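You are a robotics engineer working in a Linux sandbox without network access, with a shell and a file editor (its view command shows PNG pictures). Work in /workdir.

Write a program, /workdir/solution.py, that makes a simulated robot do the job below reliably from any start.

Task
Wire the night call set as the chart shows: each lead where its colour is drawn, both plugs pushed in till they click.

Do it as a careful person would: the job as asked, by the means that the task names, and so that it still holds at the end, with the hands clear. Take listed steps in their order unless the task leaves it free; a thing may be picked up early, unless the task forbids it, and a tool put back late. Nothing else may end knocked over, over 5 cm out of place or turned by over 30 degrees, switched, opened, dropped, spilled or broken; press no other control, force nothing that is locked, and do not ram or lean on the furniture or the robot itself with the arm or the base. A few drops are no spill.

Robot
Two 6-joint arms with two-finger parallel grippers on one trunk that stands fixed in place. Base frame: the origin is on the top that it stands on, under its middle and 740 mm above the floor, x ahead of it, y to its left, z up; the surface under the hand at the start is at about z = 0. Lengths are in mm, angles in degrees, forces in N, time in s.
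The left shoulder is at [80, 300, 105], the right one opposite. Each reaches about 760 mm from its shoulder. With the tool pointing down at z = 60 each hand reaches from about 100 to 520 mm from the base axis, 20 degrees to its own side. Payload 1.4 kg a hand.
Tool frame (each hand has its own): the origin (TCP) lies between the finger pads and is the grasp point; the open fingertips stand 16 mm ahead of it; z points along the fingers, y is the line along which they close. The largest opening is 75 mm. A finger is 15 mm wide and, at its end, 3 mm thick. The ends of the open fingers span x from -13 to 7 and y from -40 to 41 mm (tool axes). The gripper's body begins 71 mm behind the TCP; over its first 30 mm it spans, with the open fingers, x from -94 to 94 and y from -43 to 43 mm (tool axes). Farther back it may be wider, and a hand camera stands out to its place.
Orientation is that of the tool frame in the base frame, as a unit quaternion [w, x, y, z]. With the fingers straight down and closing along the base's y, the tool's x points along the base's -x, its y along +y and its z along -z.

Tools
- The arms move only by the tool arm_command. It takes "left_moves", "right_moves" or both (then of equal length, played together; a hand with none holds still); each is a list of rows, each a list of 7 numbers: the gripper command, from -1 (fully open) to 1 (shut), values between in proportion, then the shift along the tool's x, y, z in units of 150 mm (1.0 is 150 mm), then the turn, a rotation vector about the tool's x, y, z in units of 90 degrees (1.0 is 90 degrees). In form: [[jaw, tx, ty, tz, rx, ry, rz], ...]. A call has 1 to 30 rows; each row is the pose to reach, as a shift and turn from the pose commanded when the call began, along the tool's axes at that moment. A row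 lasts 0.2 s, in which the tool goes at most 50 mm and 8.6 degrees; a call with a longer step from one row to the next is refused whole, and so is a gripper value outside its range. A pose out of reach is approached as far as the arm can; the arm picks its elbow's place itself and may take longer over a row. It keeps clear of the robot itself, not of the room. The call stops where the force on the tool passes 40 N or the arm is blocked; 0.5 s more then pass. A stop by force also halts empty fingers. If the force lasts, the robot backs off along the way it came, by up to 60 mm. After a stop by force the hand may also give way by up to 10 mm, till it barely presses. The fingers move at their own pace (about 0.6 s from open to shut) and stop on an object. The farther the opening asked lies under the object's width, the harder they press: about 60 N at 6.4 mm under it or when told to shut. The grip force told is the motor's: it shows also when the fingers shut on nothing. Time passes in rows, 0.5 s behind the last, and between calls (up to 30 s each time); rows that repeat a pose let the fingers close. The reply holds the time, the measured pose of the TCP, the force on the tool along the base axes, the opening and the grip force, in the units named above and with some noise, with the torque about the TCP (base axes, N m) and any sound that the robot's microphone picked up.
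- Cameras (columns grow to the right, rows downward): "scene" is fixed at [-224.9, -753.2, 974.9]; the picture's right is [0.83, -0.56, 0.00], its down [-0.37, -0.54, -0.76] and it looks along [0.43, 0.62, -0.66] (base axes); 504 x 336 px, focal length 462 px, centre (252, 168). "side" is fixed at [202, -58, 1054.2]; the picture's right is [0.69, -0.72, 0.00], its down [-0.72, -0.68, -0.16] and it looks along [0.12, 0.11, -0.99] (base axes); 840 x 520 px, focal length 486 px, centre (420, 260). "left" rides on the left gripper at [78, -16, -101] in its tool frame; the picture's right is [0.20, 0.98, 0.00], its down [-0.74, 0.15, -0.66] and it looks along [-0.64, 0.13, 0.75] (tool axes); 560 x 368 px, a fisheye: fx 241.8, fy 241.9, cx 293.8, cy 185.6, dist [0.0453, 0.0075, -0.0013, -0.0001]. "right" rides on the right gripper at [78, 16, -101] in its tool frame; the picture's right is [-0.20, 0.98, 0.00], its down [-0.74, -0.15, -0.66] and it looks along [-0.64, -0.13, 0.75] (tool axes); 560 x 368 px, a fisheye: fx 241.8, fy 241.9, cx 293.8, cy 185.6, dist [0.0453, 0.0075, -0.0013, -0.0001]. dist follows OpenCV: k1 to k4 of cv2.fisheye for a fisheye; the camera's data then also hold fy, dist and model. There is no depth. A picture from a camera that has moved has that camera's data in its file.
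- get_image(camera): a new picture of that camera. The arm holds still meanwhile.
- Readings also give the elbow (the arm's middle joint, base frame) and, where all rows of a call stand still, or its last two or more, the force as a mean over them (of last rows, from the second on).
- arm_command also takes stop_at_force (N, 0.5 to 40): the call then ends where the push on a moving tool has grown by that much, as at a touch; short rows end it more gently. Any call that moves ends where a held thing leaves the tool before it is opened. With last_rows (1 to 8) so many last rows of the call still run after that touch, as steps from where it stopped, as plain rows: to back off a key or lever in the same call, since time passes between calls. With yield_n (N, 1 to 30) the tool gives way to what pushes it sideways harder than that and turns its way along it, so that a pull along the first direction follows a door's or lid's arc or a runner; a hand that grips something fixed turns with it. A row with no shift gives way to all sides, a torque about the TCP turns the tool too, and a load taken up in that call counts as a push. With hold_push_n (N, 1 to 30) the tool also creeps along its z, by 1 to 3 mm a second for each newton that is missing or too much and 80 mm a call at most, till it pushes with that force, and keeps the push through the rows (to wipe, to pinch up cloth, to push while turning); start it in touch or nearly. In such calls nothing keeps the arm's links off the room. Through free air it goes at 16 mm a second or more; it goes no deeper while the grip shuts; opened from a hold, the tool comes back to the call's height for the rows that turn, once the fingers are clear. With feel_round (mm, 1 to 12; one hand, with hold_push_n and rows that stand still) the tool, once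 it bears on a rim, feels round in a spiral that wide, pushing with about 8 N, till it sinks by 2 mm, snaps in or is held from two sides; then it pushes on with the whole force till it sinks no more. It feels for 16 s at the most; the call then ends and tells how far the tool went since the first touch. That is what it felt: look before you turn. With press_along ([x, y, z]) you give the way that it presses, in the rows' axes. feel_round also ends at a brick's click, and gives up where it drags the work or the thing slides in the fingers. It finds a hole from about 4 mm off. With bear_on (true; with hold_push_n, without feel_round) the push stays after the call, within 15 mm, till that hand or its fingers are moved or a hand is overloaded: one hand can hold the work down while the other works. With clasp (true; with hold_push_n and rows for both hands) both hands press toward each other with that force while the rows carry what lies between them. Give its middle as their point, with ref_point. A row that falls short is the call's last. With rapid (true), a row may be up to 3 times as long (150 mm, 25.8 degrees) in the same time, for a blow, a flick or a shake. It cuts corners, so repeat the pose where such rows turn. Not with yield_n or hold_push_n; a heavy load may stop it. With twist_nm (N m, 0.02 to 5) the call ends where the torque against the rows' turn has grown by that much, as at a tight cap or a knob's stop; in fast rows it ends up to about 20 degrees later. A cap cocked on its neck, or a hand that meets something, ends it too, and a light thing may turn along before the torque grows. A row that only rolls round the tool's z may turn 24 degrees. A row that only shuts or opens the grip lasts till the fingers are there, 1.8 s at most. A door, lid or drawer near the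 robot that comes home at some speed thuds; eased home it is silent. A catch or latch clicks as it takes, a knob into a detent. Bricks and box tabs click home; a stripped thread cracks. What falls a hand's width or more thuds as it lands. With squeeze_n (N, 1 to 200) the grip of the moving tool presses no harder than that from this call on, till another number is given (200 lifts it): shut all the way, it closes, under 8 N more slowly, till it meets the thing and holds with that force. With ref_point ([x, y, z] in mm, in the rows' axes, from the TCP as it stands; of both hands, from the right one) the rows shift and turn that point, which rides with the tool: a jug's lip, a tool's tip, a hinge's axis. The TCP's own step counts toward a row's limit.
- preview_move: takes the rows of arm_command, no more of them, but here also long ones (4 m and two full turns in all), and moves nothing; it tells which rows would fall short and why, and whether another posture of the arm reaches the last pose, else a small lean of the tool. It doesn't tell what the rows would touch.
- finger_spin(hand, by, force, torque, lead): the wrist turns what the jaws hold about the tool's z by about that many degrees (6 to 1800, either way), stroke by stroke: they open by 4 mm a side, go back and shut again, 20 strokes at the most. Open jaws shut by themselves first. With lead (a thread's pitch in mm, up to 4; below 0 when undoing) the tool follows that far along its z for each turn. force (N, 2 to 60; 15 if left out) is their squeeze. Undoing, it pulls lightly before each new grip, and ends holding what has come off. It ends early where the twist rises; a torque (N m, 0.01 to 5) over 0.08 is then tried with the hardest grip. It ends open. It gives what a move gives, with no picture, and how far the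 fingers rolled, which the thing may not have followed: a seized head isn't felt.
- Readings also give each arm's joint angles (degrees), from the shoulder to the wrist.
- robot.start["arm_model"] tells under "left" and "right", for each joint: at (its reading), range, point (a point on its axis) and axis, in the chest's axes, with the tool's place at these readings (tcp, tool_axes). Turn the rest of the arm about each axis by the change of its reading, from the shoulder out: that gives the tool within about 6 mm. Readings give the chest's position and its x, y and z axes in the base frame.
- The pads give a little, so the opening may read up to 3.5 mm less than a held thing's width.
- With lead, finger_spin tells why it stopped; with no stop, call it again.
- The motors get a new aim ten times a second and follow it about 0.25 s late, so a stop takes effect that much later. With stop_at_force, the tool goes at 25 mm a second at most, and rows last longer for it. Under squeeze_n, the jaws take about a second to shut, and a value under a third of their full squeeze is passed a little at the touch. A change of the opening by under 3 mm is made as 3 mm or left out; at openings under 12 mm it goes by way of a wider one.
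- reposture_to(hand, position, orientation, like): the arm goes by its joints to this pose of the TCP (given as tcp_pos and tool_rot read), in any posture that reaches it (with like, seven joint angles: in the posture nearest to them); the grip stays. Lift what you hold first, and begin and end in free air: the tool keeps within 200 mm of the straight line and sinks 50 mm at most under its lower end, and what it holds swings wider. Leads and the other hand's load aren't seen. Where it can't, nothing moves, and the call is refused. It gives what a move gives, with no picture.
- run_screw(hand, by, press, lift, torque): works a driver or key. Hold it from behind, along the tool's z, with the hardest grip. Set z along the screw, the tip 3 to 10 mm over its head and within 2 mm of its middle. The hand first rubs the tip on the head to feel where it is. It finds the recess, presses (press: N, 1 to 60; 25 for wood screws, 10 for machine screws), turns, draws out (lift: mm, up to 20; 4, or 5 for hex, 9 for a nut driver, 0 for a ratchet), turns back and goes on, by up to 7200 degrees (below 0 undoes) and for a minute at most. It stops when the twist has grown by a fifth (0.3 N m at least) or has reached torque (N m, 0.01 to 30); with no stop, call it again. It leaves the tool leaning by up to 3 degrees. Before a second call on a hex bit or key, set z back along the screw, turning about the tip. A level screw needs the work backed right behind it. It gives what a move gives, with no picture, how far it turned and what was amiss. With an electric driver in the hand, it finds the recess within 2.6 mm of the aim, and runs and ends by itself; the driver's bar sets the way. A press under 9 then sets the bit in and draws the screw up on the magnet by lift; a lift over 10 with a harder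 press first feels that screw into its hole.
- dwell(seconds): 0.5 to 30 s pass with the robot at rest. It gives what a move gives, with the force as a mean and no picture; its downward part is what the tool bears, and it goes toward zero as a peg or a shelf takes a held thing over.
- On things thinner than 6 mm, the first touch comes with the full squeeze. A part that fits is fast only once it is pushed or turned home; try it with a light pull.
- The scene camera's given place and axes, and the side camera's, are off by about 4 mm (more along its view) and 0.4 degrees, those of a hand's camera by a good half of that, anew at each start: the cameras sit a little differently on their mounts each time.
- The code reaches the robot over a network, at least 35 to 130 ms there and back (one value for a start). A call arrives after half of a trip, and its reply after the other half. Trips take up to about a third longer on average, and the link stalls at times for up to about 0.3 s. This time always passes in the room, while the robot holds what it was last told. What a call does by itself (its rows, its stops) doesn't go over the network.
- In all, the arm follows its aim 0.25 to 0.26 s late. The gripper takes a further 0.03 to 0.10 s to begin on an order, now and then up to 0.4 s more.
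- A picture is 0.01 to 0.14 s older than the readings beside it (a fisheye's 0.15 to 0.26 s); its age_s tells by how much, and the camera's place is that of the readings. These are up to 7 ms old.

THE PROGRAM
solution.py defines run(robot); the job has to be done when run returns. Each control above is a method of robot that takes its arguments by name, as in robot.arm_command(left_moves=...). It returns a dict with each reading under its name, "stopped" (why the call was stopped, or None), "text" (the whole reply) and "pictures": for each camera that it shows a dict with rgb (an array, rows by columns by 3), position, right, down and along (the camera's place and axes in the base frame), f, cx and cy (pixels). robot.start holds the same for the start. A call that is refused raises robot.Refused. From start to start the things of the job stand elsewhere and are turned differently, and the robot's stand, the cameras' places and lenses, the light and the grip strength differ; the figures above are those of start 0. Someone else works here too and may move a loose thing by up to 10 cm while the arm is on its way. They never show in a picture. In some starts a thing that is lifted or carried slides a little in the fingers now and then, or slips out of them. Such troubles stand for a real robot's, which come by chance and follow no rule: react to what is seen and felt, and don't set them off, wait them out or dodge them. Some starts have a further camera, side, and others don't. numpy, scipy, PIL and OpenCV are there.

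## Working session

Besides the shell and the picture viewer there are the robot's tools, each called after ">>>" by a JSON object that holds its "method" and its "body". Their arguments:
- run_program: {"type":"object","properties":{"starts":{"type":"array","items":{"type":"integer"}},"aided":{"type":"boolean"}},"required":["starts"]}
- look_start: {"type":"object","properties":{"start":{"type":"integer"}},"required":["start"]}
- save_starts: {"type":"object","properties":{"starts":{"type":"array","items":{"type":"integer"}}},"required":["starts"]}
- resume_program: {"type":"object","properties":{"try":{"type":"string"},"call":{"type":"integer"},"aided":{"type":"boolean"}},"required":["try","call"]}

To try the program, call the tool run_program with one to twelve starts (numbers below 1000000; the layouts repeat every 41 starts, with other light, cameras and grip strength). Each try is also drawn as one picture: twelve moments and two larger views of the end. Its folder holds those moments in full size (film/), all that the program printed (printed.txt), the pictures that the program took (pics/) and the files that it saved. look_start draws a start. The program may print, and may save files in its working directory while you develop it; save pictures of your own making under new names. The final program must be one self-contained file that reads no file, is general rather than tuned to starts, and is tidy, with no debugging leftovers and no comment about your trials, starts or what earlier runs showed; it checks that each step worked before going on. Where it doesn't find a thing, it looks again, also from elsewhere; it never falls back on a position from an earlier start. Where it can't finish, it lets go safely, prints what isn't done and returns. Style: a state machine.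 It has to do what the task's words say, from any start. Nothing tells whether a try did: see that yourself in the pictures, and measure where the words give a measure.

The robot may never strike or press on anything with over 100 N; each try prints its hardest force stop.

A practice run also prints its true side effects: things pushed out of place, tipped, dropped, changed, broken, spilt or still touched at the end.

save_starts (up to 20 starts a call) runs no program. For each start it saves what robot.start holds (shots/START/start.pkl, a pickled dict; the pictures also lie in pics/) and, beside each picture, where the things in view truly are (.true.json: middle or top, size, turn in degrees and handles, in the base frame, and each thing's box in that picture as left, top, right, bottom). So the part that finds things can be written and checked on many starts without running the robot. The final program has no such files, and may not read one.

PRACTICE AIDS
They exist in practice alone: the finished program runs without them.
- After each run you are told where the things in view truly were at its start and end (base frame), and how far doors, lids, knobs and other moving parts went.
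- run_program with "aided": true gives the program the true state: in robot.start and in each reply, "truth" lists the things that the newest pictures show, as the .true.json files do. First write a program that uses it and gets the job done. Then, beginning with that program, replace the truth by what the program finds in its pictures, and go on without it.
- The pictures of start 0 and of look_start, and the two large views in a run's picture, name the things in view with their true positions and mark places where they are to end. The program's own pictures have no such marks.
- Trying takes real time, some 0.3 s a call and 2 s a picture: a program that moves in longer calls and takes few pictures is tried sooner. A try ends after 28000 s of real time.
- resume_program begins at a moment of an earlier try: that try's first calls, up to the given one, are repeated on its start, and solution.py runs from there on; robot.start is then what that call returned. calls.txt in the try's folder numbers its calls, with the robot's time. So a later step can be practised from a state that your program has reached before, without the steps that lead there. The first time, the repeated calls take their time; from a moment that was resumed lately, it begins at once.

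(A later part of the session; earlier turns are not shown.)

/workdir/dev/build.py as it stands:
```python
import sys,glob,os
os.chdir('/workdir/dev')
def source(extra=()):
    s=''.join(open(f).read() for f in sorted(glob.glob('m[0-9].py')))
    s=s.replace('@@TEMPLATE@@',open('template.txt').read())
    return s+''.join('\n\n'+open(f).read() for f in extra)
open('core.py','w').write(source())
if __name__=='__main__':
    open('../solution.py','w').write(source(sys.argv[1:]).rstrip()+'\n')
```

```bash
cd /workdir/dev; cat m3*.py m4*.py
```

```text
# ---------------------------------------------------------------------------------------------------- the plugs

class Kind:
    """A lead's colour (as shares of the table's red, green and blue) and the shape of its plugs.

    A plug's frame has its origin in the middle of the grip and its x along the pin.
    """

    def __init__(self, tint, radius, half, pin, pin_radius):
        self.tint, self.radius, self.half, self.pin, self.pin_radius = np.array(tint), radius, half, pin, pin_radius
        self.tip = half + pin
        self.grip = self.rings((-half, radius - 0.3), (half, radius - 0.3))
        self.boot = self.rings((-half - 9.5, 2.8), (-half, 3.6))

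    @staticmethod
    def rings(*sections):
        angles = np.linspace(0, 2 * np.pi, 24, endpoint=False)
        return np.concatenate([np.c_[np.full(24, x), r * np.cos(angles), r * np.sin(angles)] for x, r in sections])


KINDS = {"black": Kind((0.24, 0.25, 0.30), 6.0, 15, 9, 2.75),
         "blue": Kind((0.29, 0.57, 1.42), 7.5, 15, 30, 3.2),
         "green": Kind((0.32, 0.82, 0.56), 6.2, 16, 11, 1.6),
         "red": Kind((1.09, 0.41, 0.46), 7.5, 15, 30, 3.2),
         "yellow": Kind((1.24, 1.26, 0.36), 6.2, 16, 11, 1.6)}
DIRECTIONS = np.stack([np.cos(np.arange(64) * np.pi / 32), np.sin(np.arange(64) * np.pi / 32)])


def plug_pose(position, yaw, pitch=0.0):
    return pose(Rotation.from_euler("ZY", [yaw, -pitch], degrees=True).as_matrix(), position)


def yaw_of(frame):
    return np.degrees(np.arctan2(frame[1, 0], frame[0, 0]))


def wood_colour(view):
    """The table's colour in this picture."""
    pixels = np.stack(np.indices(view.gray.shape)[::-1], axis=-1)[::4, ::4]
    spots = view.on_level(pixels, 0)
    near = np.linalg.norm(spots - view.camera[:3, 3], axis=-1) < 420
    table = near & (spots[..., 0] < -15) & (spots[..., 0] > -420) & (view.free[::4, ::4] > 0)
    return np.median(view.rgb[::4, ::4][table], axis=0)


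def colour_shares(view, wood):
    """For each colour, how much of each pixel it covers, from 0 (bare wood) to 1."""
    relative = cv2.GaussianBlur(view.rgb, (0, 0), 0.6) / wood.astype(np.float32)
    shares, misfits = {}, {}
    for colour, kind in KINDS.items():
        if colour != "black":
            basis = np.stack([kind.tint, np.ones(3)]).astype(np.float32)
            amounts = relative @ np.linalg.pinv(basis)
            total = np.maximum(amounts.sum(axis=2), 0.3)
            shares[colour] = np.clip(amounts[..., 0] / total, 0, 1)
            misfits[colour] = np.linalg.norm(relative - np.maximum(amounts, [0, -1]) @ basis, axis=2) / total
    least = np.min(list(misfits.values()), axis=0)
    for colour in shares:
        shares[colour] *= (misfits[colour] <= least) & (misfits[colour] < 0.25)
    brightest = (relative * np.float32([1, 0.9, 0.65])).max(axis=2)
    around = cv2.blur(cv2.morphologyEx(relative[..., 0], cv2.MORPH_CLOSE, np.ones((31, 31), np.uint8)), (15, 15))
    around = np.clip(around, 0.6, 1.3)
    shares["black"] = np.clip((0.75 * around - brightest) / (0.75 * around - 0.27), 0, 1)
    for colour in ("blue", "green", "red"):
        shares[colour] *= np.clip((brightest - 0.22) / 0.15, 0, 1)
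        shares["black"] *= np.clip(2 - 3 * shares[colour], 0, 1)
    coloured = (np.max([shares[colour] for colour in misfits], axis=0) > 0.7).astype(np.uint8)
    shaded = cv2.dilate(coloured, cv2.getStructuringElement(cv2.MORPH_ELLIPSE, (19, 19))) > 0
    shares["black"] = np.where(shaded, np.clip((shares["black"] - 0.65) / 0.3, 0, 1), shares["black"])
    return shares


def outside(view, frame, rings, pixels, camera=None):
    """How far the pixels lie outside the outline of a convex part of a plug."""
    return (pixels @ DIRECTIONS - (view.pixels(apply(frame, rings), camera) @ DIRECTIONS).max(axis=0)).max(axis=1)


def coverage(view, kind, frame, pixels, camera=None, softness=0.7):
    distance = np.minimum(outside(view, frame, kind.grip, pixels, camera), outside(view, frame, kind.boot, pixels, camera))
    return 1 / (1 + np.exp(np.clip(distance / softness, -30, 30)))


def pixels_around(view, kind, frame, usable, margin, camera=None):
    """The usable pixels on and near a plug's outline, but for those where its cord leaves."""
    outline = view.pixels(apply(frame, np.r_[kind.grip, kind.boot]), camera)
    low = np.maximum(outline.min(axis=0) - margin, 0).astype(int)
    high = np.maximum(outline.max(axis=0) + margin + 1, 0).astype(int)
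    pixels = np.argwhere(usable[low[1]:high[1], low[0]:high[0]] > 0)[:, ::-1] + low
    cord = kind.rings((-kind.half - 11, 5), (-kind.half - 25, 9))
    near = np.minimum(outside(view, frame, kind.grip, pixels, camera), outside(view, frame, kind.boot, pixels, camera)) < margin
    return pixels[near & (outside(view, frame, cord, pixels, camera) > 0)]


class Sighting:
    """A plug that lies on the table, as one picture shows it."""

    def __init__(self, tabletop, colour, frame, fit, cord):
        self.tabletop, self.colour, self.frame, self.fit, self.cord = tabletop, colour, frame, fit, cord
        self.kind, self.position, self.yaw = KINDS[colour], frame[:3, 3], yaw_of(frame)
        self.merit = fit + 0.2 * cord - np.linalg.norm(self.position - tabletop.view.camera[:3, 3]) / 2000


def distinct(sightings):
    """The best sighting of each plug, the best of all first."""
    kept = []
    for sighting in sorted(sightings, key=lambda sighting: -sighting.merit):
        if not any(other.colour == sighting.colour and np.linalg.norm(other.position - sighting.position) < 14 for other in kept):
            kept.append(sighting)
    return kept


def others(colour):
    return [other for other in KINDS if other != colour]


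class Tabletop:
    """What one picture shows of the table."""

    def __init__(self, view):
        self.view = view
        self.shares = colour_shares(view, wood_colour(view))

    def share(self, colours):
        return np.max([self.shares[colour] for colour in colours], axis=0)

    def at(self, points, colours):
        """How much of a lead of these colours is seen at each point."""
        pixels = self.view.pixels(points.reshape(-1, points.shape[-2], 3))
        return self.view.sample(self.share(colours) * self.view.free, pixels).reshape(points.shape[:-1])

    def distances(self, points):
        """How far off each point is seen: infinitely if it is hidden."""
        pixels = self.view.pixels(points.reshape(-1, points.shape[-2], 3))
        visible = self.view.sample(self.view.free, pixels).reshape(points.shape[:-1]) > 0.9
        return np.where(visible, np.linalg.norm(points - self.view.camera[:3, 3], axis=-1), np.inf)

    def cord_behind(self, colour, frame):
        """How plainly a cord leaves a plug's rear end, from 0 to 1."""
        turns, lengths = np.radians(np.arange(-40, 41, 4))[:, None], np.arange(3, 19, 2.0)
        points = np.broadcast_arrays(-KINDS[colour].half - 8 - lengths * np.cos(turns), lengths * np.sin(turns), -1.0)
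        return min(1.0, 1.5 * self.at(apply(frame, np.stack(points, axis=-1)), [colour]).mean(axis=1).max())

    def fit_plug(self, colour, position, yaw):
        """Fit a plug that lies on the table to the pixels of its colour.  Other leads may lie across it."""
        view, kind = self.view, KINDS[colour]
        usable = view.free * (cv2.dilate(self.share(others(colour)) * (self.shares[colour] < 0.5), np.ones((3, 3))) < 0.6)
        distance = np.linalg.norm(position - view.camera[:3, 3])
        values = np.r_[position[:2], yaw]

        def frame(values):
            return plug_pose([values[0], values[1], kind.radius], values[2])

        for margin, softness in ((5, 1.0), (2.5, 0.5)):
            pixels = pixels_around(view, kind, frame(values), usable, max(3, margin * view.focal[0] / distance))
            if len(pixels) < 40:
                return None
            pixels = pixels[::1 + len(pixels) // 900]
            seen = self.shares[colour][pixels[:, 1], pixels[:, 0]]
            start = values
            values = start + least_squares(lambda step: coverage(view, kind, frame(start + step), pixels, None, softness) - seen,
                                           np.zeros(3), loss="soft_l1", f_scale=0.4, x_scale=[1, 1, 4], xtol=0.01, max_nfev=10).x
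        drawn = coverage(view, kind, frame(values), pixels, None, 0.5)
        fit = 1 - ((drawn - seen) ** 2).sum() / max((drawn ** 2).sum(), 1)
        outline = view.pixels(apply(frame(values), np.r_[kind.grip, kind.boot]))[None]
        if fit < 0.65 or view.sample(view.free, outline).mean() < 0.93 or view.sample(usable, outline).mean() < 0.35:
            return None
        return Sighting(self, colour, frame(values), fit, self.cord_behind(colour, frame(values)))

    def plugs(self, colours, near=None, within=None):
        """The plugs of these colours that lie on the table, or on it within some distance of a point."""
        view, found = self.view, []
        spots = view.on_level(np.stack(np.indices(view.gray.shape)[::-1], axis=-1), 6.5)
        distances = np.linalg.norm(spots - view.camera[:3, 3], axis=-1)
        table = (view.free > 0) & (spots[..., 0] < -8) & (distances < 420)
        if near is not None:
            table &= np.linalg.norm(spots - near, axis=-1) < within
        for colour in colours:
            covered = ((self.shares[colour] > 0.5) & table).astype(np.uint8)
            thickness = (cv2.distanceTransform(covered, cv2.DIST_L2, 5) - 0.3) * distances / view.focal[0]
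            count, labels = cv2.connectedComponents((thickness > 0.62 * KINDS[colour].radius).astype(np.uint8))
            for label in range(1, count):
                core = spots[labels == label]
                if len(core) < 4 or thickness[labels == label].max() > 14:
                    continue
                middle = core.mean(axis=0)
                axis = np.linalg.svd((core - middle)[:, :2], full_matrices=False)[2][0]
                yaw = np.degrees(np.arctan2(axis[1], axis[0]))
                found += [self.fit_plug(colour, middle + 1.5 * heading(turn), turn) for turn in (yaw, yaw + 180)]
        return distinct([sighting for sighting in found if sighting])

    def fit_cord(self, colour, frame):
        """The pose of the piece of cord that lies nearest to a pose, or None."""
        frames = [frame @ plug_pose([0, y, 0], yaw) for y in np.arange(-14, 14.1, 0.7) for yaw in range(-24, 25, 4)]
        lines = grid(np.arange(-10, 7, 2), [-6, -1.5, 0, 1.5, 6], [0])
        seen = self.at(np.array([apply(frame, lines) for frame in frames]), [colour]).reshape(len(frames), -1, 5).mean(axis=1)
        scores = seen @ [-0.4, 0.3, 0.4, 0.3, -0.4] - [np.linalg.norm((other - frame)[:3, 3]) / 100 for other in frames]
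        return frames[scores.argmax()] if scores.max() > 0.4 else None


def cords_at(tabletops, points, colours):
    """Whether a lead of these colours lies at each point (0 to 1), by the picture that shows it from nearest."""
    amounts = np.array([tabletop.at(points, colours) for tabletop in tabletops])
    distances = np.array([tabletop.distances(points) for tabletop in tabletops])
    nearest = np.take_along_axis(amounts, distances.argmin(axis=0)[None], axis=0)[0]
    return np.where(np.isfinite(distances.min(axis=0)), np.clip(2.5 * nearest - 0.75, 0, 1), 0.1)


def follow_cord(tabletops, plug):
    """Places along a plug's cord: how far each lies behind the plug, and its pose with x toward the plug."""
    point, yaw = apply(plug.frame, [-26, 0, 0]) * [1, 1, 0] + [0, 0, 3], plug.yaw
    turns = np.arange(-30, 31, 5)
    for behind in range(34, 150, 8):
        lines = point - np.array([heading(yaw + turn) for turn in turns])[:, None] * np.arange(2, 17, 2)[:, None]
        scores = cords_at(tabletops, lines, [plug.colour]).mean(axis=1) - (turns / 90) ** 2
        if scores.max() < 0.3:
            return
        yaw += turns[scores.argmax()]
        point = point - 8 * heading(yaw)
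        yield behind, plug_pose(point, yaw)


# ---------------------------------------------------------------------------------------------------- moving

class Rig:
    """Moves the arms in the set's frame and takes their pictures.

    The joints are soft and stick: a joint that turns trails its aim by its friction, around a sag that depends on
    the posture and is learnt from the readings.  A push bends each joint by its torque, and the links by a little
    more that the motors don't read.  All this is added to the aim.
    """
    FRICTION = np.array([0.3, 0.6, 0.75, 0.5, 0.45, 0.35])
    STIFFNESS = np.array([80.0, 80, 80, 10, 10, 10])
    FLEX = np.array([0.0018, 0.0018, 0.0018, 0, 0, 0])

    def __init__(self, robot):
        self.robot, self.reading = robot, robot.start
        self.chains = {hand: Chain(robot.start, hand) for hand in HANDS}
        self.calibration = Calibration(robot.start, self.chains)
        self.angles = {hand: self.chains[hand].home.copy() for hand in HANDS}
        self.aim = {hand: self.chains[hand].home.copy() for hand in HANDS}
        self.sag = {hand: np.zeros(6) for hand in HANDS}
        self.jaw = {hand: 75.0 for hand in HANDS}
        self.clicked = False

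    def take(self, reading):
        self.reading = reading
        self.clicked |= any(line.startswith("heard") and ("snap" in line or "click" in line)
                            for line in reading["text"].splitlines())
        for hand, chain in self.chains.items():
            w, x, y, z = reading[hand + "_tool_rot"]
            tool = pose(Rotation.from_quat([x, y, z, w]).as_matrix(), reading[hand + "_tcp_pos"])
            joints = np.array(reading[hand + "_joint angles"])[Chain.JOINTS]
            solved = chain.solve(tool, joints)
            self.angles[hand] = joints if solved is None else solved

    def tool(self, hand):
        return self.calibration.tool(hand, self.angles[hand])

    def opening(self, hand):
        return self.reading[hand + "_grip_width"]

    def reach(self, hand, goal, spare=5):
        """The readings at a pose, or None if a joint would come within spare degrees of its limit."""
        chain = self.chains[hand]
        in_base = self.calibration.set_pose() @ goal
        swing = np.degrees(np.arctan2(*(in_base[:2, 3] - chain.points[0, :2])[::-1]))
        roll = np.clip(wrapped(yaw_of(in_base) + 180 - swing), -110, 110)
        seed = np.array([swing * chain.axes[0, 2], 15, 110, 35, 90, roll * chain.axes[5, 2]])
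        angles = self.calibration.angles_for(hand, goal, seed)
        return angles if angles is not None and chain.margin(angles) > spare else None

    def rest_aim(self, hand):
        """Make the arm's aim the pose that it reads, so that it presses on nothing and its aim is known."""
        self.aim[hand] = self.angles[hand]
        try:
            self.take(self.robot.reposture_to(hand=hand, position=self.reading[hand + "_tcp_pos"],
                                              orientation=self.reading[hand + "_tool_rot"],
                                              like=self.reading[hand + "_joint angles"]))
        except self.robot.Refused:
            pass

    def rows(self, hand, aims):
        """Rows through the aims, with more of them where a step would be too long."""
        chain, kept, previous = self.chains[hand], [], self.aim[hand]
        for aim in aims:
            aim = np.clip(aim, chain.limits[:, 0] + 0.2, chain.limits[:, 1] - 0.2)
            step = to_twist(inverse(chain.tool_at(previous)) @ chain.tool_at(aim))
            count = int(max(np.linalg.norm(step[:3]) / 46, np.linalg.norm(step[3:]) / 7.8)) + 1
            kept += list(np.linspace(previous, aim, count + 1)[1:])
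            previous = aim
        return kept

    def send(self, aims, rest=0):
        """Play the joint aims (a list for each hand), with rest rows at the end."""
        aims = {hand: self.rows(hand, path) for hand, path in aims.items()}
        count = max(len(path) for path in aims.values()) + rest
        for first in range(0, count, 30):
            moves, last = {}, {}
            for hand, path in aims.items():
                part = (path + [path[-1]] * count)[first:min(first + 30, count)]
                origin = inverse(self.chains[hand].tool_at(self.aim[hand]))
                steps = [to_twist(origin @ self.chains[hand].tool_at(angles)) / [150, 150, 150, 90, 90, 90] for angles in part]
                moves[hand + "_moves"] = [[1 - 2 * self.jaw[hand] / 75, *map(float, step)] for step in steps]
                last[hand] = part[-1]
            try:
                self.take(self.robot.arm_command(**moves))
            except self.robot.Refused as refusal:
                raise Trouble(refusal)
            stop = self.reading["stopped"]
            if stop:
                for hand in aims:
                    self.rest_aim(hand)
                raise Trouble(stop)
            self.aim.update(last)

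    def plan(self, hand, goals, pace):
        """The readings along straight lines through the goals, at about pace mm a row."""
        angles, here, path = self.angles[hand], self.tool(hand), []
        for goal in goals:
            shift, turn = goal[:3, 3] - here[:3, 3], to_twist(inverse(here) @ goal)[3:]
            rows = int(max(np.linalg.norm(shift) / pace, np.linalg.norm(turn) / 6.5)) + 1
            shares = np.arange(1, rows + 1) / rows
            for share in np.r_[shares[:-1], 1 - 0.3 / rows, 1] if goal is goals[-1] else shares:
                between = shifted(here @ from_twist(np.r_[0, 0, 0, turn * share]), shift * share)
                angles = self.calibration.angles_for(hand, between, angles)
                if angles is None or self.chains[hand].margin(angles) < -8:
                    raise Trouble("the way is out of reach")
                path.append(angles)
            here = goal
        return path

    def angles_at(self, hand, goal):
        return self.plan(hand, [goal], 1000)[-1]

    def aims_along(self, hand, path):
        """The aims that make the joints follow a path, and the way that each joint turns last."""
        way, previous, aims = np.zeros(6), self.angles[hand], []
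        lead = np.clip(self.aim[hand] - self.angles[hand] - self.sag[hand], -self.FRICTION, self.FRICTION)
        for angles in path:
            turning = np.abs(angles - previous) > 0.1
            way = np.where(turning, np.sign(angles - previous), way)
            previous = np.where(turning, angles, previous)
            lead = np.where(turning, 0.8 * way * self.FRICTION, lead)
            aims.append(angles + self.sag[hand] + lead)
        return aims, way

    def move(self, goals, pace=45, rest=0, touching=False):
        """Move each hand along straight lines through its goals, and check that it gets there."""
        plans = {hand: self.aims_along(hand, self.plan(hand, poses, pace)) for hand, poses in goals.items()}
        self.send({hand: aims for hand, (aims, _) in plans.items()}, rest)
        for hand, (_, way) in plans.items():
            if np.linalg.norm(self.tool(hand)[:3, 3] - goals[hand][-1][:3, 3]) > 25:
                self.rest_aim(hand)
                raise Trouble("the %s hand is held back" % hand)
            if not touching:
                lead = self.aim[hand] - self.angles[hand] - self.sag[hand]
                friction = np.where(way != 0, 0.8 * way * self.FRICTION, np.clip(lead, -self.FRICTION, self.FRICTION))
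                self.sag[hand] = np.clip(self.sag[hand] + 0.5 * np.clip(lead - friction, -0.6, 0.6), -1.5, 1.5)

    def settle(self, hand, start, goal, trim):
        """Go from start to the nearby goal so that every joint arrives from one side, which ends repeatably."""
        first, last = (self.angles_at(hand, place) + self.sag[hand] + trim for place in (start, goal))
        way = np.where(last - first < -0.15, -1, 1)
        lead = way * self.FRICTION
        self.send({hand: [first - lead, first - lead - 0.5 * way, first, first + lead]
                   + [first + (last - first) * share + lead for share in (0.4, 0.7, 0.9, 1)]})

    def torques(self, hand, angles, point, force):
        """The joints' torques while a point of the tool pushes along x."""
        levers = np.degrees(self.chains[hand].jacobian(angles + self.calibration.error(hand), point)[:3]) / 1000
        return levers.T @ self.calibration.set_pose()[:3, 0] * force

    def pushing(self, hand, goal, point, force):
        """The aim that keeps the tool at goal while a point of it pushes along x."""
        angles = self.angles_at(hand, goal)
        return angles + self.sag[hand] + np.degrees(self.torques(hand, angles, point, force) * (1 / self.STIFFNESS + self.FLEX))

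    def bent_tool(self, hand, point, force):
        """Where the tool is while a point of it pushes along x."""
        angles = self.angles[hand]
        return self.calibration.tool(hand, angles - np.degrees(self.torques(hand, angles, point, force) * self.FLEX))

    def set_jaw(self, hand, opening):
        """Open or shut the fingers.  A stop halts them, so they are then told once more."""
        self.jaw[hand] = opening
        try:
            self.send({hand: [self.aim[hand]]}, rest=1)
        except Trouble:
            self.send({hand: [self.aim[hand]]}, rest=1)

    def look(self, hand, search=False, learn=True):
        """A picture with its pose.  Without learn it leaves the calibration alone, as for an arm that is bent by a push."""
        picture = self.robot.get_image(camera=hand)["pictures"][hand]
        angles = self.chains[hand].solve(camera_pose(picture) @ inverse(self.calibration.nominal[hand]), self.angles[hand])
        view = View(picture, hand, self.angles[hand] if angles is None else angles, self.opening(hand))
        (self.calibration if learn else copy.deepcopy(self.calibration)).locate(view, search)
        return view
```

```bash
cd /workdir/dev; cat m5*.py
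```

```text
# ---------------------------------------------------------------------------------------------------- planning

TILT = 34
CORNER = np.array([6.0, 0, 16])
CAMERA_CASE = grid((62, 96), (-34, 0, 34), (-118, -84))


def fingers_at(point, yaw, tilt=TILT):
    """The hand's pose that has the lowest corner of its fingers at a point."""
    tool = hand_pose(point, yaw, tilt)
    return shifted(tool, -tool[:3, :3] @ CORNER)


def grip_of(frame, height=0.0, turned=False):
    """The hand's pose for gripping a plug or cord on the table from behind or, turned, from its front."""
    return fingers_at([*apply(frame, [6 if turned else -6, 0, 0])[:2], height], yaw_of(frame) + 180 * turned)


def usual_hold(kind):
    """A plug's pose in the hand that has gripped it as planned."""
    plug = plug_pose([0, 0, kind.radius], 0)
    return inverse(grip_of(plug)) @ plug


def facing(socket, kind, held, offset, turn=(0, 0, 0)):
    """The hand's pose that has the held plug's tip at an offset from a socket's mouth, turned about that mouth."""
    return from_twist([0, SOCKET_Y[socket], SOCKET_Z, *turn]) @ plug_pose(np.add([-kind.tip, 0, 0], offset), 0) @ inverse(held)


def raised(tool, height):
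    return shifted(tool, [0, 0, max(0, height - tool[2, 3])])


def bearing(tool):
    """The yaw along which a hand's camera looks."""
    return np.degrees(np.arctan2(-tool[0, 1], tool[1, 1]))


def hand_fits(tool, opening, filled):
    """Whether the hand can come down to this pose past the units and the plugs in the filled sockets."""
    share = np.linspace(0, 1, 9)[:, None, None, None]
    finger = (FINGER[:, None] * share + FINGER[None] * (1 - share)).reshape(-1, 3) + [0, opening / 2, 0]
    x, y, z = apply(tool, np.r_[finger, finger * [1, -1, 1], BODY, CAMERA_CASE]).T
    top = np.select([x > 6, x > -3, x > -14], [120, 85, 17], -10) * (np.abs(y) < 375)
    for socket in filled:
        top = np.maximum(top, 53 * ((x > -52) & (np.abs(y - SOCKET_Y[socket]) < 11)))
    return not np.any((top > 0) & (z < top))


class Errand:
    """One plug's way.

    A hand grips the plug, or its cord some length behind it.  It takes it to a socket, or lays it down so that the
    gripped part comes to a spot.
    """

    def __init__(self, plug, hand, frame, behind=0, turned=False):
        self.plug, self.kind, self.hand, self.frame, self.behind, self.turned = plug, plug.kind, hand, frame, behind, turned
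        self.radius = 2.0 if behind else plug.kind.radius
        self.opening = 2 * self.radius + (16 if behind else 12)
        self.socket = self.spot = None

    def tool(self, height, frame=None):
        return grip_of(self.frame if frame is None else frame, height, self.turned)

    def in_the_way(self, tabletops):
        """The area (square mm) of other cords and plugs where the fingers have to go."""
        points = grid(np.arange(-15, 7) * (-1 if self.turned else 1), np.arange(-self.opening / 2 - 3, self.opening / 2 + 3.5), [0])
        sideways = np.abs(points[:, 1]) - self.radius
        flat = apply(self.frame, points) * [1, 1, 0] + [0, 0, 3]
        draped = flat + np.interp(sideways, [0, 14], [2 * self.radius - 2, 2])[:, None] * [0, 0, 1]
        foreign = np.maximum(cords_at(tabletops, flat, others(self.plug.colour)) * (sideways > 0),
                             cords_at(tabletops, draped, others(self.plug.colour)))
        own = cords_at(tabletops, flat + [0, 0, self.radius - 2], [self.plug.colour]) * (sideways > 4)
        return float(np.maximum(foreign, own) @ np.interp(sideways, [3, 9], [1, 0.3]))

    def pull(self):
        """How far the plug has to be drawn back to come out from under another cord."""
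        kind, along = self.kind, np.arange(-25 if self.behind else 0, self.kind.tip - 1)
        heights = np.where(along > kind.half, kind.pin_radius, kind.radius) + 1
        under = self.plug.tabletop.at(apply(self.plug.frame, np.c_[along, 0 * along, heights]), others(self.plug.colour)) > 0.75
        return 0 if self.turned or under.sum() < 2 else kind.tip + 15 - along[under].min()


class Planner:
    """Chooses what to do next with the plugs that lie on the table."""
    ORDER = ["yellow", "black", "blue", "red", "green"]

    def __init__(self, rig, wiring, filled, tabletops, plugs, failed):
        self.rig, self.wiring, self.filled, self.tabletops, self.plugs = rig, wiring, filled, tabletops, plugs
        self.failed = failed

    def sockets(self, colour, filled):
        return [socket for socket, wanted in enumerate(self.wiring) if wanted == colour and (socket in self.filled) == filled]

    def can_grip(self, hand, tool):
        return hand_fits(tool, 28, self.filled) and all(self.rig.reach(hand, raised(tool, z), 8) is not None for z in (0, 90))

    def can_plug(self, hand, colour, socket):
        kind = KINDS[colour]
        return self.rig.reach(hand, facing(socket, kind, usual_hold(kind), [kind.pin, 0, 0]), 30) is not None

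    def shuts_in(self, socket, plug):
        """How much a plug in this socket would keep the hand from the other plugs."""
        return sum(np.interp(abs(other.position[1] - SOCKET_Y[socket]), [30, 55], [1, 0])
                   * np.interp(other.position[0], [-140, -80], [0, 1]) * (3 if other.colour == plug.colour else 1)
                   for other in self.plugs if other is not plug)

    def free_spot(self, errand):
        """A clear place to lay the plug down in, best of all one from where a hand can take it to a socket."""
        plug, radius = errand.plug, errand.kind.radius
        places = grid(np.arange(-244, -99, 12), np.arange(-408, 409, 12), [radius])
        around = grid(np.arange(-36, 40, 3), np.arange(-27, 28, 3), [3 - radius])
        costs = cords_at(self.tabletops, places[:, None] + around, others(plug.colour)) @ np.exp(-(around[:, :2] ** 2).sum(axis=1) / 30 ** 2)
        costs += np.linalg.norm(places - plug.position, axis=1) / 100
        for other in self.plugs:
            costs += 50 * (np.linalg.norm(places - other.position, axis=1) < (20 if other is plug else 45))
        for socket in self.sockets(plug.colour, True):
            costs += np.maximum(np.linalg.norm(places - [errand.behind - 40, SOCKET_Y[socket], 0], axis=1) - 290 + errand.behind, 0)
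        order = np.argsort(costs)
        order = order[np.sort(np.unique(places[order] // 48, axis=0, return_index=True)[1])]
        takers = [hand for hand in HANDS if any(self.can_plug(hand, plug.colour, socket) for socket in self.sockets(plug.colour, False))]
        spots = []
        for yaw in np.sign(plug.yaw) * np.array([0, 35, 60, 80]) if errand.turned else [0]:
            for cost, place in zip(costs[order], places[order]):
                lying = plug_pose(place, yaw)
                spot = shifted(lying, [0, 0, errand.frame[2, 3] - radius] - errand.behind * heading(yaw))
                if cost < 50 and self.can_grip(errand.hand, errand.tool(0, spot)):
                    able = [hand for hand in HANDS if self.can_grip(hand, grip_of(lying))]
                    handy = any(hand in takers for hand in able)
                    spots += [(cost + abs(yaw) / 8 + 25 * (not handy), spot)] * bool(able)
                    if handy:
                        break
        return min(spots, key=lambda spot: spot[0])[1] if spots else None

    def hindrance(self, errand):
        tries = sum(colour == errand.plug.colour and np.linalg.norm(place - errand.frame[:3, 3]) < 15 for colour, place in self.failed)
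        return errand.in_the_way(self.tabletops if errand.behind else [errand.plug.tabletop]) + 25 * tries

    def ways(self, plug):
        """The errands that bring a plug on, each with its cost.  The spot of one without a socket is still to be found."""
        found = []
        for hand in HANDS:
            errand = Errand(plug, hand, plug.frame)
            if self.can_grip(hand, errand.tool(0)):
                hindrance = self.hindrance(errand)
                for socket in self.sockets(plug.colour, False):
                    errand = Errand(plug, hand, plug.frame)
                    errand.socket = socket if self.can_plug(hand, plug.colour, socket) else None
                    way = abs(plug.position[1] - SOCKET_Y[socket]) / 200
                    found.append((hindrance + way + (6 if errand.socket is None else 4 * self.shuts_in(socket, plug)), errand))
        if not any(cost < 20 for cost, _ in found):
            for behind, frame in [(0, plug.frame), *follow_cord(self.tabletops, plug)]:
                for errand in [Errand(plug, hand, frame, behind, turned) for hand in HANDS for turned in (False, True)]:
                    if (behind or errand.turned) and self.can_grip(errand.hand, errand.tool(0)):
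                        found.append((18 + behind / 8 + 4 * errand.turned + self.hindrance(errand), errand))
        return [(cost + self.ORDER.index(plug.colour) - 25 * len(self.sockets(plug.colour, True)), errand) for cost, errand in found]

    def choose(self):
        for _, errand in sorted((way for plug in self.plugs for way in self.ways(plug)), key=lambda way: way[0])[:12]:
            if errand.socket is None:
                errand.spot = self.free_spot(errand)
            if errand.socket is not None or errand.spot is not None:
                return errand
        return None
```

```bash
cd /workdir/dev; cat m6*.py; cat dbg.py
```

```text
# ---------------------------------------------------------------------------------------------------- the job

class Job:
    """The state machine.  Each state is a method that does one step, checks it and returns the next state."""
    LOOKOUTS = [(-235, 255, 7, 0), (-268, 235, -8, 0), (-160, 220, 4, 70)]
    PECKS = [(0, 0), (0, 0), (0, 2.5), (0, -2.5), (2.5, 0), (-2.5, 0), (0, 5), (0, -5)]

    def __init__(self, robot):
        self.rig = Rig(robot)
        self.wiring = ["black", "blue", "blue", "black", "green", "red", "red", "green", "yellow", "yellow"]
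        self.filled = set()
        self.tabletops, self.plugs, self.failed = [], [], []
        self.errand = self.held = self.lead = None
        self.pecks = self.presses = self.troubles = self.rounds = 0

    def run(self, state=None):
        state = state or self.find_set
        while state:
            try:
                state = state()
            except Trouble as trouble:
                print("trouble in %s: %s" % (state.__name__, trouble))
                self.troubles += 1
                state = self.recover if self.troubles < 6 else None

    # ------------------------------------------------------------ helpers

    def missing(self):
        """The colour of each plug that isn't in yet."""
        return [colour for socket, colour in enumerate(self.wiring) if socket not in self.filled]

    def planner(self):
        return Planner(self.rig, self.wiring, self.filled, self.tabletops, self.plugs, self.failed)

    def lookout(self, hand, x, y, z, tilt):
        """The pose that has the hand's camera at a point, tilted as little more than asked as the wrist allows."""
        for tilt in range(tilt, tilt + 40, 2):
            tool = hand_pose([0, 0, 0], 0, tilt)
            tool = shifted(tool, [x, y, z] - (tool @ self.rig.calibration.mount(hand))[:3, 3])
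            if self.rig.reach(hand, tool, 4) is not None:
                return tool
        raise Trouble("a lookout is out of reach")

    def middle(self):
        """The y that lies straight ahead of the robot."""
        return apply(inverse(self.rig.calibration.set_pose()), [280, 0, 0])[1]

    def parked(self, hand):
        x, z, tilt, _ = self.LOOKOUTS[0]
        return self.lookout(hand, x, self.middle() + (370 if hand == "left" else -370), z, tilt)

    def way_to(self, hand, goal, height=95):
        """Up, across and down to a goal."""
        first, last = raised(self.rig.tool(hand), height), raised(goal, height)
        halfway = hand_pose((first[:3, 3] + last[:3, 3]) / 2, (bearing(first) + bearing(last)) / 2, TILT)
        return [first] + [halfway] * int(abs(bearing(first) - bearing(last)) > 100) + [last, goal]

    def tip(self, tool):
        """Where the held plug's tip is from its socket's mouth."""
        return apply(tool @ self.held, [self.errand.kind.tip, 0, 0]) - [0, SOCKET_Y[self.errand.socket], SOCKET_Z]

    def facing(self, depth, turn=(0, 0, 0)):
        return facing(self.errand.socket, self.errand.kind, self.held, [depth, *self.PECKS[self.pecks]], turn)

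    def pushing(self, depth, force, turn=(0, 0, 0)):
        """The aim that pushes the plug along its socket with a force."""
        point = apply(self.held, [self.errand.kind.tip, 0, 0])
        return self.rig.pushing(self.errand.hand, self.facing(depth, turn), point, force) + self.lead

    def lean(self, depth, force, turn=(0, 0, 0), rows=2):
        """Push, and tell how deep the plug is then and how it is turned."""
        rig, hand = self.rig, self.errand.hand
        rig.send({hand: np.linspace(rig.aim[hand], self.pushing(depth, force, turn), rows + 1)[1:]})
        tool = rig.bent_tool(hand, apply(self.held, [self.errand.kind.tip, 0, 0]), force)
        return self.tip(tool)[0], to_twist(tool @ self.held)[3:]

    def check_hold(self):
        opening = self.rig.opening(self.errand.hand)
        if abs(opening - (2 * self.errand.radius - 1.7)) > (2.2 if self.errand.behind else 1.5):
            self.held = None
            raise Trouble("the fingers are shut on %.1f mm" % opening)

    # ------------------------------------------------------------ finding things

    def find_set(self):
        rig = self.rig
        views = [View(rig.robot.start["pictures"][hand], hand, rig.angles[hand], rig.opening(hand)) for hand in HANDS]
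        if not any([rig.calibration.locate(view, True) for view in views]):
            raise Trouble("the set isn't seen")
        for hand in HANDS:
            rig.rest_aim(hand)
        return self.survey

    def survey(self):
        """Look over the table, from further places while plugs are missing."""
        rig, missing, seen = self.rig, self.missing(), []
        self.tabletops, first = [], self.errand is None
        rig.jaw = {hand: 75.0 if first else 20.0 for hand in HANDS}
        for x, z, tilt, shift in self.LOOKOUTS:
            middle = self.middle()
            stops = [(290 + shift, np.clip(shift - 95, middle - 200, middle - 40)),
                     (np.clip(95 - shift, middle + 40, middle + 200), -290 - shift)]
            stops.sort(key=lambda stop: sum(abs(rig.tool(hand)[1, 3] - y) for hand, y in zip(HANDS, stop)))
            for stop in stops:
                rig.move({hand: self.way_to(hand, self.lookout(hand, x, y, z, tilt)) for hand, y in zip(HANDS, stop)}, rest=1)
                tabletops = [Tabletop(rig.look(hand, search=first and not self.tabletops)) for hand in HANDS]
                self.tabletops += tabletops
                seen = distinct(seen + [plug for tabletop in tabletops for plug in tabletop.plugs(sorted(set(missing)))])
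                self.plugs = [plug for colour in KINDS for plug in [plug for plug in seen if plug.colour == colour][:missing.count(colour)]]
                if len(self.tabletops) >= 4 and sum(plug.fit > 0.8 for plug in self.plugs) == len(missing):
                    return self.choose
        return self.choose

    def choose(self):
        self.rounds += 1
        if not self.missing() or self.rounds > 30:
            return None
        errand = self.planner().choose()
        if errand is None:
            raise Trouble("no plug can be reached")
        self.errand = errand
        return self.approach

    # ------------------------------------------------------------ taking a plug

    def approach(self):
        """Hover over the place to grip, and look at it closely."""
        rig, errand, hand = self.rig, self.errand, self.errand.hand
        other = HANDS[hand == "left"]
        expected = errand.in_the_way(self.tabletops if errand.behind else [errand.plug.tabletop])
        rig.jaw[hand] = errand.opening
        rig.move({hand: self.way_to(hand, errand.tool(58)), other: [self.parked(other)]}, rest=1)
        tabletop, planned = Tabletop(rig.look(hand)), errand.frame
        self.tabletops.append(tabletop)
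        seen = sorted(tabletop.plugs([errand.plug.colour], errand.plug.position, 45),
                      key=lambda plug: np.linalg.norm(plug.position - errand.plug.position))
        if seen:
            self.plugs[self.plugs.index(errand.plug)] = errand.plug = seen[0]
        frame = tabletop.fit_cord(errand.plug.colour, planned) if errand.behind else seen[0].frame if seen else None
        if frame is None:
            raise Trouble("the %s lead isn't where it was" % errand.plug.colour)
        errand.frame, moved = frame, to_twist(inverse(planned) @ frame)
        if np.linalg.norm(moved[:3]) > 15 or abs(moved[5]) > 25 or errand.in_the_way([tabletop]) > expected + 12:
            return self.choose
        return self.grip if self.planner().can_grip(hand, errand.tool(0)) else self.choose

    def grip(self):
        rig, errand, hand = self.rig, self.errand, self.errand.hand
        rig.move({hand: [errand.tool(14)]}, pace=20)
        rig.move({hand: [errand.tool(-1 if errand.behind else 0)]}, pace=6, touching=True)
        rig.look(hand)
        rig.set_jaw(hand, 0)
        self.check_hold()
        held = inverse(rig.look(hand).tool()) @ errand.frame
        along = held[:3, 0] * [1, 0, 1]
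        across = np.array([0, np.sign(held[1, 1]), 0])
        self.held = pose(np.stack([unit(along), across, np.cross(unit(along), across)], axis=1), held[:3, 3] * [1, 0, 1])
        self.pecks = self.presses = 0
        if errand.pull():
            rig.move({hand: [shifted(rig.tool(hand), [0, 0, 4] - errand.pull() * share * errand.frame[:3, 0]) for share in (0, 1)]},
                     pace=15, touching=True)
        return self.lay_down if errand.socket is None else self.carry

    def lay_down(self):
        """Put the gripped part on its spot.  A plug that hangs by its cord is trailed into line on the way."""
        rig, errand, hand = self.rig, self.errand, self.errand.hand
        goal = shifted(errand.spot @ inverse(self.held), [0, 0, 0.5])
        trail = 0.7 * errand.behind * errand.spot[:3, 0]
        rig.move({hand: self.way_to(hand, shifted(goal, trail + [0, 0, 14]), 78) + [shifted(goal, [0, 0, 10])]}, pace=28, touching=True)
        rig.move({hand: [goal]}, pace=6, touching=True)
        return self.release

    def release(self):
        rig, hand = self.rig, self.errand.hand
        rig.set_jaw(hand, self.errand.opening)
        self.held = None
        tool = rig.tool(hand)
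        rig.move({hand: [shifted(tool, [0, 0, 35] - 8 * heading(bearing(tool)))]}, pace=15, touching=True)
        rig.look(hand)
        return self.survey

    # ------------------------------------------------------------ plugging it in

    def carry(self):
        rig, hand = self.rig, self.errand.hand
        rig.move({hand: self.way_to(hand, raised(self.facing(-22), 82), 82)[:-1] + [self.facing(-14)]}, pace=28, rest=1)
        self.check_hold()
        rig.look(hand)
        return self.align

    def align(self):
        """Bring the pin in line with the socket, just short of it."""
        rig, hand, trim = self.rig, self.errand.hand, np.zeros(6)
        for _ in range(4):
            goal = self.facing(-5)
            rig.settle(hand, self.facing(-13), goal, trim)
            miss = np.linalg.norm((self.tip(rig.look(hand).tool()) - self.tip(goal))[1:])
            if miss < 0.9:
                break
            trim = np.clip(trim + 0.8 * (rig.angles_at(hand, goal) - rig.angles[hand]), -1.2, 1.2)
        self.check_hold()
        if miss > 3:
            raise Trouble("the plug can't be brought in line")
        self.lead = rig.aim[hand] - rig.angles[hand] - rig.sag[hand]
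        return self.enter

    def enter(self):
        """Push lightly; a pin that stays on the socket's rim is tried again a little beside."""
        rig = self.rig
        rig.clicked = False
        self.lean(-1, 1, rows=3)
        self.lean(0, 7, rows=5)
        if rig.clicked or self.tip(rig.look(self.errand.hand, learn=False).tool())[0] > 0.3:
            return self.press
        self.lean(-4, 0, rows=3)
        if self.pecks + 1 == len(self.PECKS):
            raise Trouble("the plug doesn't find its socket")
        self.pecks += 1
        return self.align

    def press(self):
        """Push straight, and harder whenever the plug stands still, till it clicks."""
        rig, hand, pin = self.rig, self.errand.hand, self.errand.kind.pin
        force, turn, stalls = 7, np.zeros(3), 0
        depth, before = self.tip(rig.bent_tool(hand, apply(self.held, [self.errand.kind.tip, 0, 0]), force))[0], 0
        try:
            while not rig.clicked and stalls < 4:
                if depth - before < 4:
                    stalls += force == 22
                    force = min(force + 3, 22)
                goal = min(depth + 5, pin + 1)
                if stalls in (1, 2):
                    circle = np.linspace(0, 2 * np.pi, 7)
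                    rocks = 1.5 * stalls * np.c_[2 * np.sin(circle), np.cos(circle), np.sin(circle)]
                    rig.send({hand: [self.pushing(goal, force - 1, turn + rock) for rock in rocks]})
                elif stalls:
                    rig.send({hand: [self.pushing(goal, pulse, turn) for pulse in (16 + 3.5 * stalls, 16 + 3.5 * stalls, force - 2)]})
                before = depth
                if not rig.clicked:
                    depth, askew = self.lean(goal, force, turn)
                    turn = np.clip(turn - 0.6 * askew * [0, 1, 1], -3, 3)
            self.lean(min(depth, pin), 0, rows=3)
        except Trouble:
            self.check_hold()
        if not rig.clicked:
            return self.withdraw
        self.filled.add(self.errand.socket)
        return self.release

    def withdraw(self):
        """Draw out a plug that hasn't clicked."""
        rig, hand = self.rig, self.errand.hand
        depth = self.tip(rig.look(hand, learn=False).tool())[0]
        for force in range(-3, -22, -3):
            before = np.inf
            while -6 < depth < before - 2:
                before, (depth, _) = depth, self.lean(depth - 5, force)
        self.lean(min(depth, -12), 0, rows=3)
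        self.presses += 1
        if depth > -3 or self.presses == 2:
            raise Trouble("the plug doesn't click")
        return self.align

    # ------------------------------------------------------------ when something went wrong

    def recover(self):
        """Lay down what the hand still holds, or else let go, and look anew."""
        rig, errand = self.rig, self.errand
        if errand is None:
            return self.survey
        self.failed.append((errand.plug.colour, errand.frame[:3, 3]))
        if self.held is not None and errand.spot is None and rig.opening(errand.hand) > 5:
            errand.spot = self.planner().free_spot(errand)
            if errand.spot is not None:
                rig.move({errand.hand: [shifted(rig.tool(errand.hand), [-12, 0, 0])]}, pace=10, touching=True)
                return self.lay_down
        return self.release


def run(robot):
    Job(robot).run()
import pickle, time, os, traceback
np.set_printoptions(precision=1, suppress=True, linewidth=220)
class Spy:
    def __init__(s, robot):
        s.robot, s.start, s.Refused, s.log = robot, robot.start, robot.Refused, [('start', {}, robot.start, {})]
        s.job = None; s.state = ''; s.first = 0
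    def __getattr__(s, name):
        if name.startswith('__'): raise AttributeError(name)
        def call(**kw):
            r = getattr(s.robot, name)(**kw); s.log.append((name, kw, r, dict(state=s.state, n=s.first+len(s.log))))
            for l in r['text'].split('\n'):
                if l.startswith('stopped') or (l.startswith('heard') and l != 'heard: snap'): say('     !!', l)
            return r
        return call
_print, _out = print, []
def say(*a): _out.append(' '.join(map(str, a)))
def print(*a): say(*a); _print(*a)
def truth(r, colour):
    return [(t['centre'], t['yaw']+90, t['tilt']-90) for t in r.get('truth', []) if t['name'] == colour + ' plug']
def snapshot(job):
    rig = {k: v for k, v in job.rig.__dict__.items() if k not in ('robot', 'chains', 'calibration', 'look')}
    cal = {k: v for k, v in job.rig.calibration.__dict__.items() if k in ('state', 'spread', 'last_angles')}
    return copy.deepcopy(dict(rig=rig, cal=cal, filled=job.filled, wiring=job.wiring, hand=job.errand and job.errand.hand))
def trace(job, spy):
    rig = job.rig; spy.snaps = {}
    def wrap(name):
        f = getattr(job, name)
        def g():
            spy.state = name; n = spy.first + len(spy.log) - 1; t = time.process_time()
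            if name == 'survey': spy.snaps[n] = snapshot(job)
            try: return f()
            finally:
                e = job.errand; txt = ''
                if name == 'survey': txt = ' '.join('%s(%d,%d,%d f%.2f)' % (p.colour[:3], *p.position[:2], p.yaw, p.fit) for p in job.plugs) + ' marks ' + str([t_.view.marks for t_ in job.tabletops])
                if name == 'choose' and e and job.missing(): txt = '%s %s(%d,%d,%d) behind %d turned %d way %.0f -> %s' % (e.hand, e.plug.colour, *e.plug.position[:2], e.plug.yaw, e.behind, e.turned, job.planner().hindrance(e), e.socket if e.spot is None else (e.spot[:2,3], round(yaw_of(e.spot))))
                if name == 'approach': txt = '%s yaw %.1f fit %.2f cord %.2f way %.0f pull %d' % (e.frame[:2,3], yaw_of(e.frame), e.plug.fit, e.plug.cord, e.in_the_way(job.tabletops[-1:]), e.pull())
                if name == 'grip' and job.held is not None: txt = 'held %s w %.1f sag %s' % (to_twist(inverse(usual_hold(e.kind)) @ job.held), rig.opening(e.hand), rig.sag[e.hand])
                say('#%d t%.0f cpu%.1f %s: %s' % (n, rig.reading['clock'], time.process_time()-t, name, txt))
        g.__name__ = name
        setattr(job, name, g)
    for name, f in list(Job.__dict__.items()):
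        if callable(f) and name in STATES: wrap(name)
    look0, lean0 = rig.look, job.lean
    def look(hand, **kw):
        v = look0(hand, **kw); e = job.errand
        spy.log[-1][3].update(hand=hand, camera=v.camera, mount=v.mount, opening=v.opening, angles=v.angles, marks=v.marks, held=job.held, colour=e and e.plug.colour, socket=e and e.socket, plug=e and e.frame, set=rig.calibration.set_pose(), filled=set(job.filled))
        if spy.state in ('carry', 'inspect', 'align', 'enter', 'withdraw') and job.held is not None and e.socket is not None:
            mine = apply(rig.calibration.set_pose() @ v.tool() @ job.held, [(e.kind.tip - e.kind.half - 9.5)/2, 0, 0])
            say('     look %s marks %d tip %s turn %s' % (spy.state, v.marks, job.tip(v.tool()), to_twist(v.tool() @ job.held)[3:]), [(np.array(t[0]) - mine, t[2]) for t in truth(spy.log[-1][2], e.plug.colour) if np.linalg.norm(np.array(t[0]) - mine) < 30])
        return v
    def lean(depth, force, *a, **kw):
        r = lean0(depth, force, *a, **kw)
        say('     lean %.1f %.0f -> %.1f askew %s e %.1f Fx %.0f %s' % (depth, force, r[0], r[1], np.abs(rig.aim[job.errand.hand]-rig.angles[job.errand.hand]).max(), rig.reading[job.errand.hand+'_ft_force'][0], 'CLICK' if rig.clicked else ''))
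        return r
    rig.look, job.lean = look, lean
STATES = 'find_set read_chart survey search choose approach grip inspect carry align enter press withdraw regrip release lay_down recover check finish give_up'.split()
def run(robot):
    spy = Spy(robot); snap = None
    if 'RESUME' in globals():
        L = pickle.load(open('/workdir/runs/%s/log.pkl' % RESUME[0], 'rb')); spy.start = L['log'][0][2]; snap = L['snaps'][RESUME[1]]; spy.first = RESUME[1]; spy.log = [L['log'][0]]
    job = Job(spy); trace(job, spy)
    if snap:
        job.rig.__dict__.update(snap['rig']); job.rig.calibration.__dict__.update(snap['cal']); job.filled, job.wiring = snap['filled'], snap['wiring']
        if snap['hand']:
            class P: kind = KINDS['red']; colour = 'red'
            job.errand = Errand(P, snap['hand'], np.eye(4))
    try: job.run(job.survey if snap else None)
    except Exception: print(traceback.format_exc())
    finally:
        print('FILLED', sorted(job.filled), 'troubles', job.troubles, 'rounds', job.rounds)
        open('trace.txt', 'w').write('\n'.join(_out) + '\n')
        pickle.dump(dict(log=spy.log, snaps=spy.snaps), open('log.pkl', 'wb'))
```

```bash
cd /workdir/dev; cat tr.sh; cat tl.py; cat off.py; cat view.py; ls ../runs; nproc; free -g
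```

```text
#!/bin/bash
# short trace
grep -v "^     l" /workdir/runs/$1/trace.txt | grep -v -E "(carry|align|enter|release|press|lay_down|recover|withdraw): $" | sed -E 's/ cpu[0-9.]+//; s/ marks \[.*//; s/ sag .*//; s/ f0\.9[0-9]//g; s/behind 0 turned 0 //' | cut -c1-200
import sys
from off import *
def surveys(L):
    ns=sorted(L['snaps']); out={n:[] for n in ns}
    for v,m,r in views(L,['survey']):
        out[max(n for n in ns if n<m['n'])].append(v)
    return out
def mosaic(V, s=0.75, x0=20, x1=-300, y0=400, y1=-380, z=4):
    xs,ys=np.arange(x0,x1,-1/s),np.arange(y0,y1,-1/s)
    P=np.stack(np.broadcast_arrays(xs[:,None],ys[None],float(z)),-1); best=np.full(P.shape[:2],np.inf); im=np.zeros(P.shape,np.float32)
    for v in V:
        px=v.pixels(P); d=np.where(v.sample(v.free,px)>.9,np.linalg.norm(P-v.camera[:3,3],axis=-1),np.inf)
        g=170/np.median(v.rgb[v.free>0][:,0]); k=d<best; im[k]=v.sample(v.rgb,px)[k]*g; best=np.minimum(best,d)
    return np.ascontiguousarray(np.clip(im[...,::-1],0,255).astype(np.uint8))
if __name__=='__main__':
    L=load(sys.argv[1]); S=surveys(L); sel=[int(a) for a in sys.argv[2:]]
    sheet([text(mosaic(V),'#%d'%n) for n,V in S.items() if V and (not sel or sel[0]<=n<=sel[1])],3)
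import build; from core import *; from view import load, sheet
np.set_printoptions(precision=2, suppress=True, linewidth=220)
def views(L, states=None):
    for name,kw,r,m in L['log']:
        if name=='get_image' and 'camera' in m and (states is None or m['state'] in states):
            v=View(r['pictures'][m['hand']], m['hand'], m['angles'], m['opening']); v.set_mount(m['mount']); v.camera=m['camera']; v.marks=m['marks']
            yield v,m,r
def bgr(v, gain=1.0): return np.ascontiguousarray(np.clip(v.rgb[:,:,::-1]*gain,0,255).astype(np.uint8))
def flip(im): return np.ascontiguousarray(im[::-1,::-1])
def text(im, s): cv2.putText(im,s,(4,16),0,0.5,(255,255,255),1,cv2.LINE_AA); return im
def crop_held(v, held, colour, Z=5, half=(34,46), gain=1.4, extra=()):
    k=KINDS[colour]; c=np.round(v.pixels(np.array([-4.,0,16]), v.mount)).astype(int)
    x0,y0=c[0]-half[0],c[1]-half[1]
    im=cv2.resize(bgr(v,gain)[y0:y0+2*half[1],x0:x0+2*half[0]],None,fx=Z,fy=Z,interpolation=cv2.INTER_CUBIC)
    for H,col in ((held,(255,255,255)),)+tuple(extra):
      if H is not None:
        for rings in (k.grip,k.boot,k.rings((k.half,k.pin_radius),(k.tip,k.pin_radius))):
            cv2.polylines(im,[cv2.convexHull(((v.pixels(apply(H,rings),v.mount)+.5-[x0,y0])*Z).astype(np.int32))],True,col,1)
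    return flip(im)
COL=dict(black=(255,255,255),blue=(255,80,0),green=(0,220,0),red=(0,0,255),yellow=(0,230,230))
def share_im(T):
    return np.clip(sum(T.shares[c][...,None]*np.array(COL[c]) for c in COL)*(0.3+0.7*T.view.free[...,None]),0,255).astype(np.uint8)
import pickle, cv2, numpy as np, sys
def load(run):
    return pickle.load(open(f'/workdir/runs/{run}/log.pkl','rb'))
def up(e):
    im=e[2]['rgb'][:,:,::-1]
    return np.ascontiguousarray(im[::-1,::-1] if e[1] in('left','right') else im)
def sheet(ims,cols,out='/tmp/a.png',f=1):
    h=max(i.shape[0] for i in ims); w=max(i.shape[1] for i in ims)
    rows=(len(ims)+cols-1)//cols
    S=np.zeros((rows*h,cols*w,3),np.uint8)
    for k,i in enumerate(ims):
        S[k//cols*h:k//cols*h+i.shape[0],k%cols*w:k%cols*w+i.shape[1]]=i
    if f!=1: S=cv2.resize(S,None,fx=f,fy=f,interpolation=cv2.INTER_CUBIC if f>1 else cv2.INTER_AREA)
    cv2.imwrite(out,S)
003_start0
004_start0
005_start0
006_start0
007_start0
008_start0
009_start0
010_start0
011_start0
012_start0
013_start0
014_start1
014_start2
014_start3
2
               total        used        free      shared  buff/cache   available
Mem:               3           0           3           0           0           3
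Swap:              0           0           0
```

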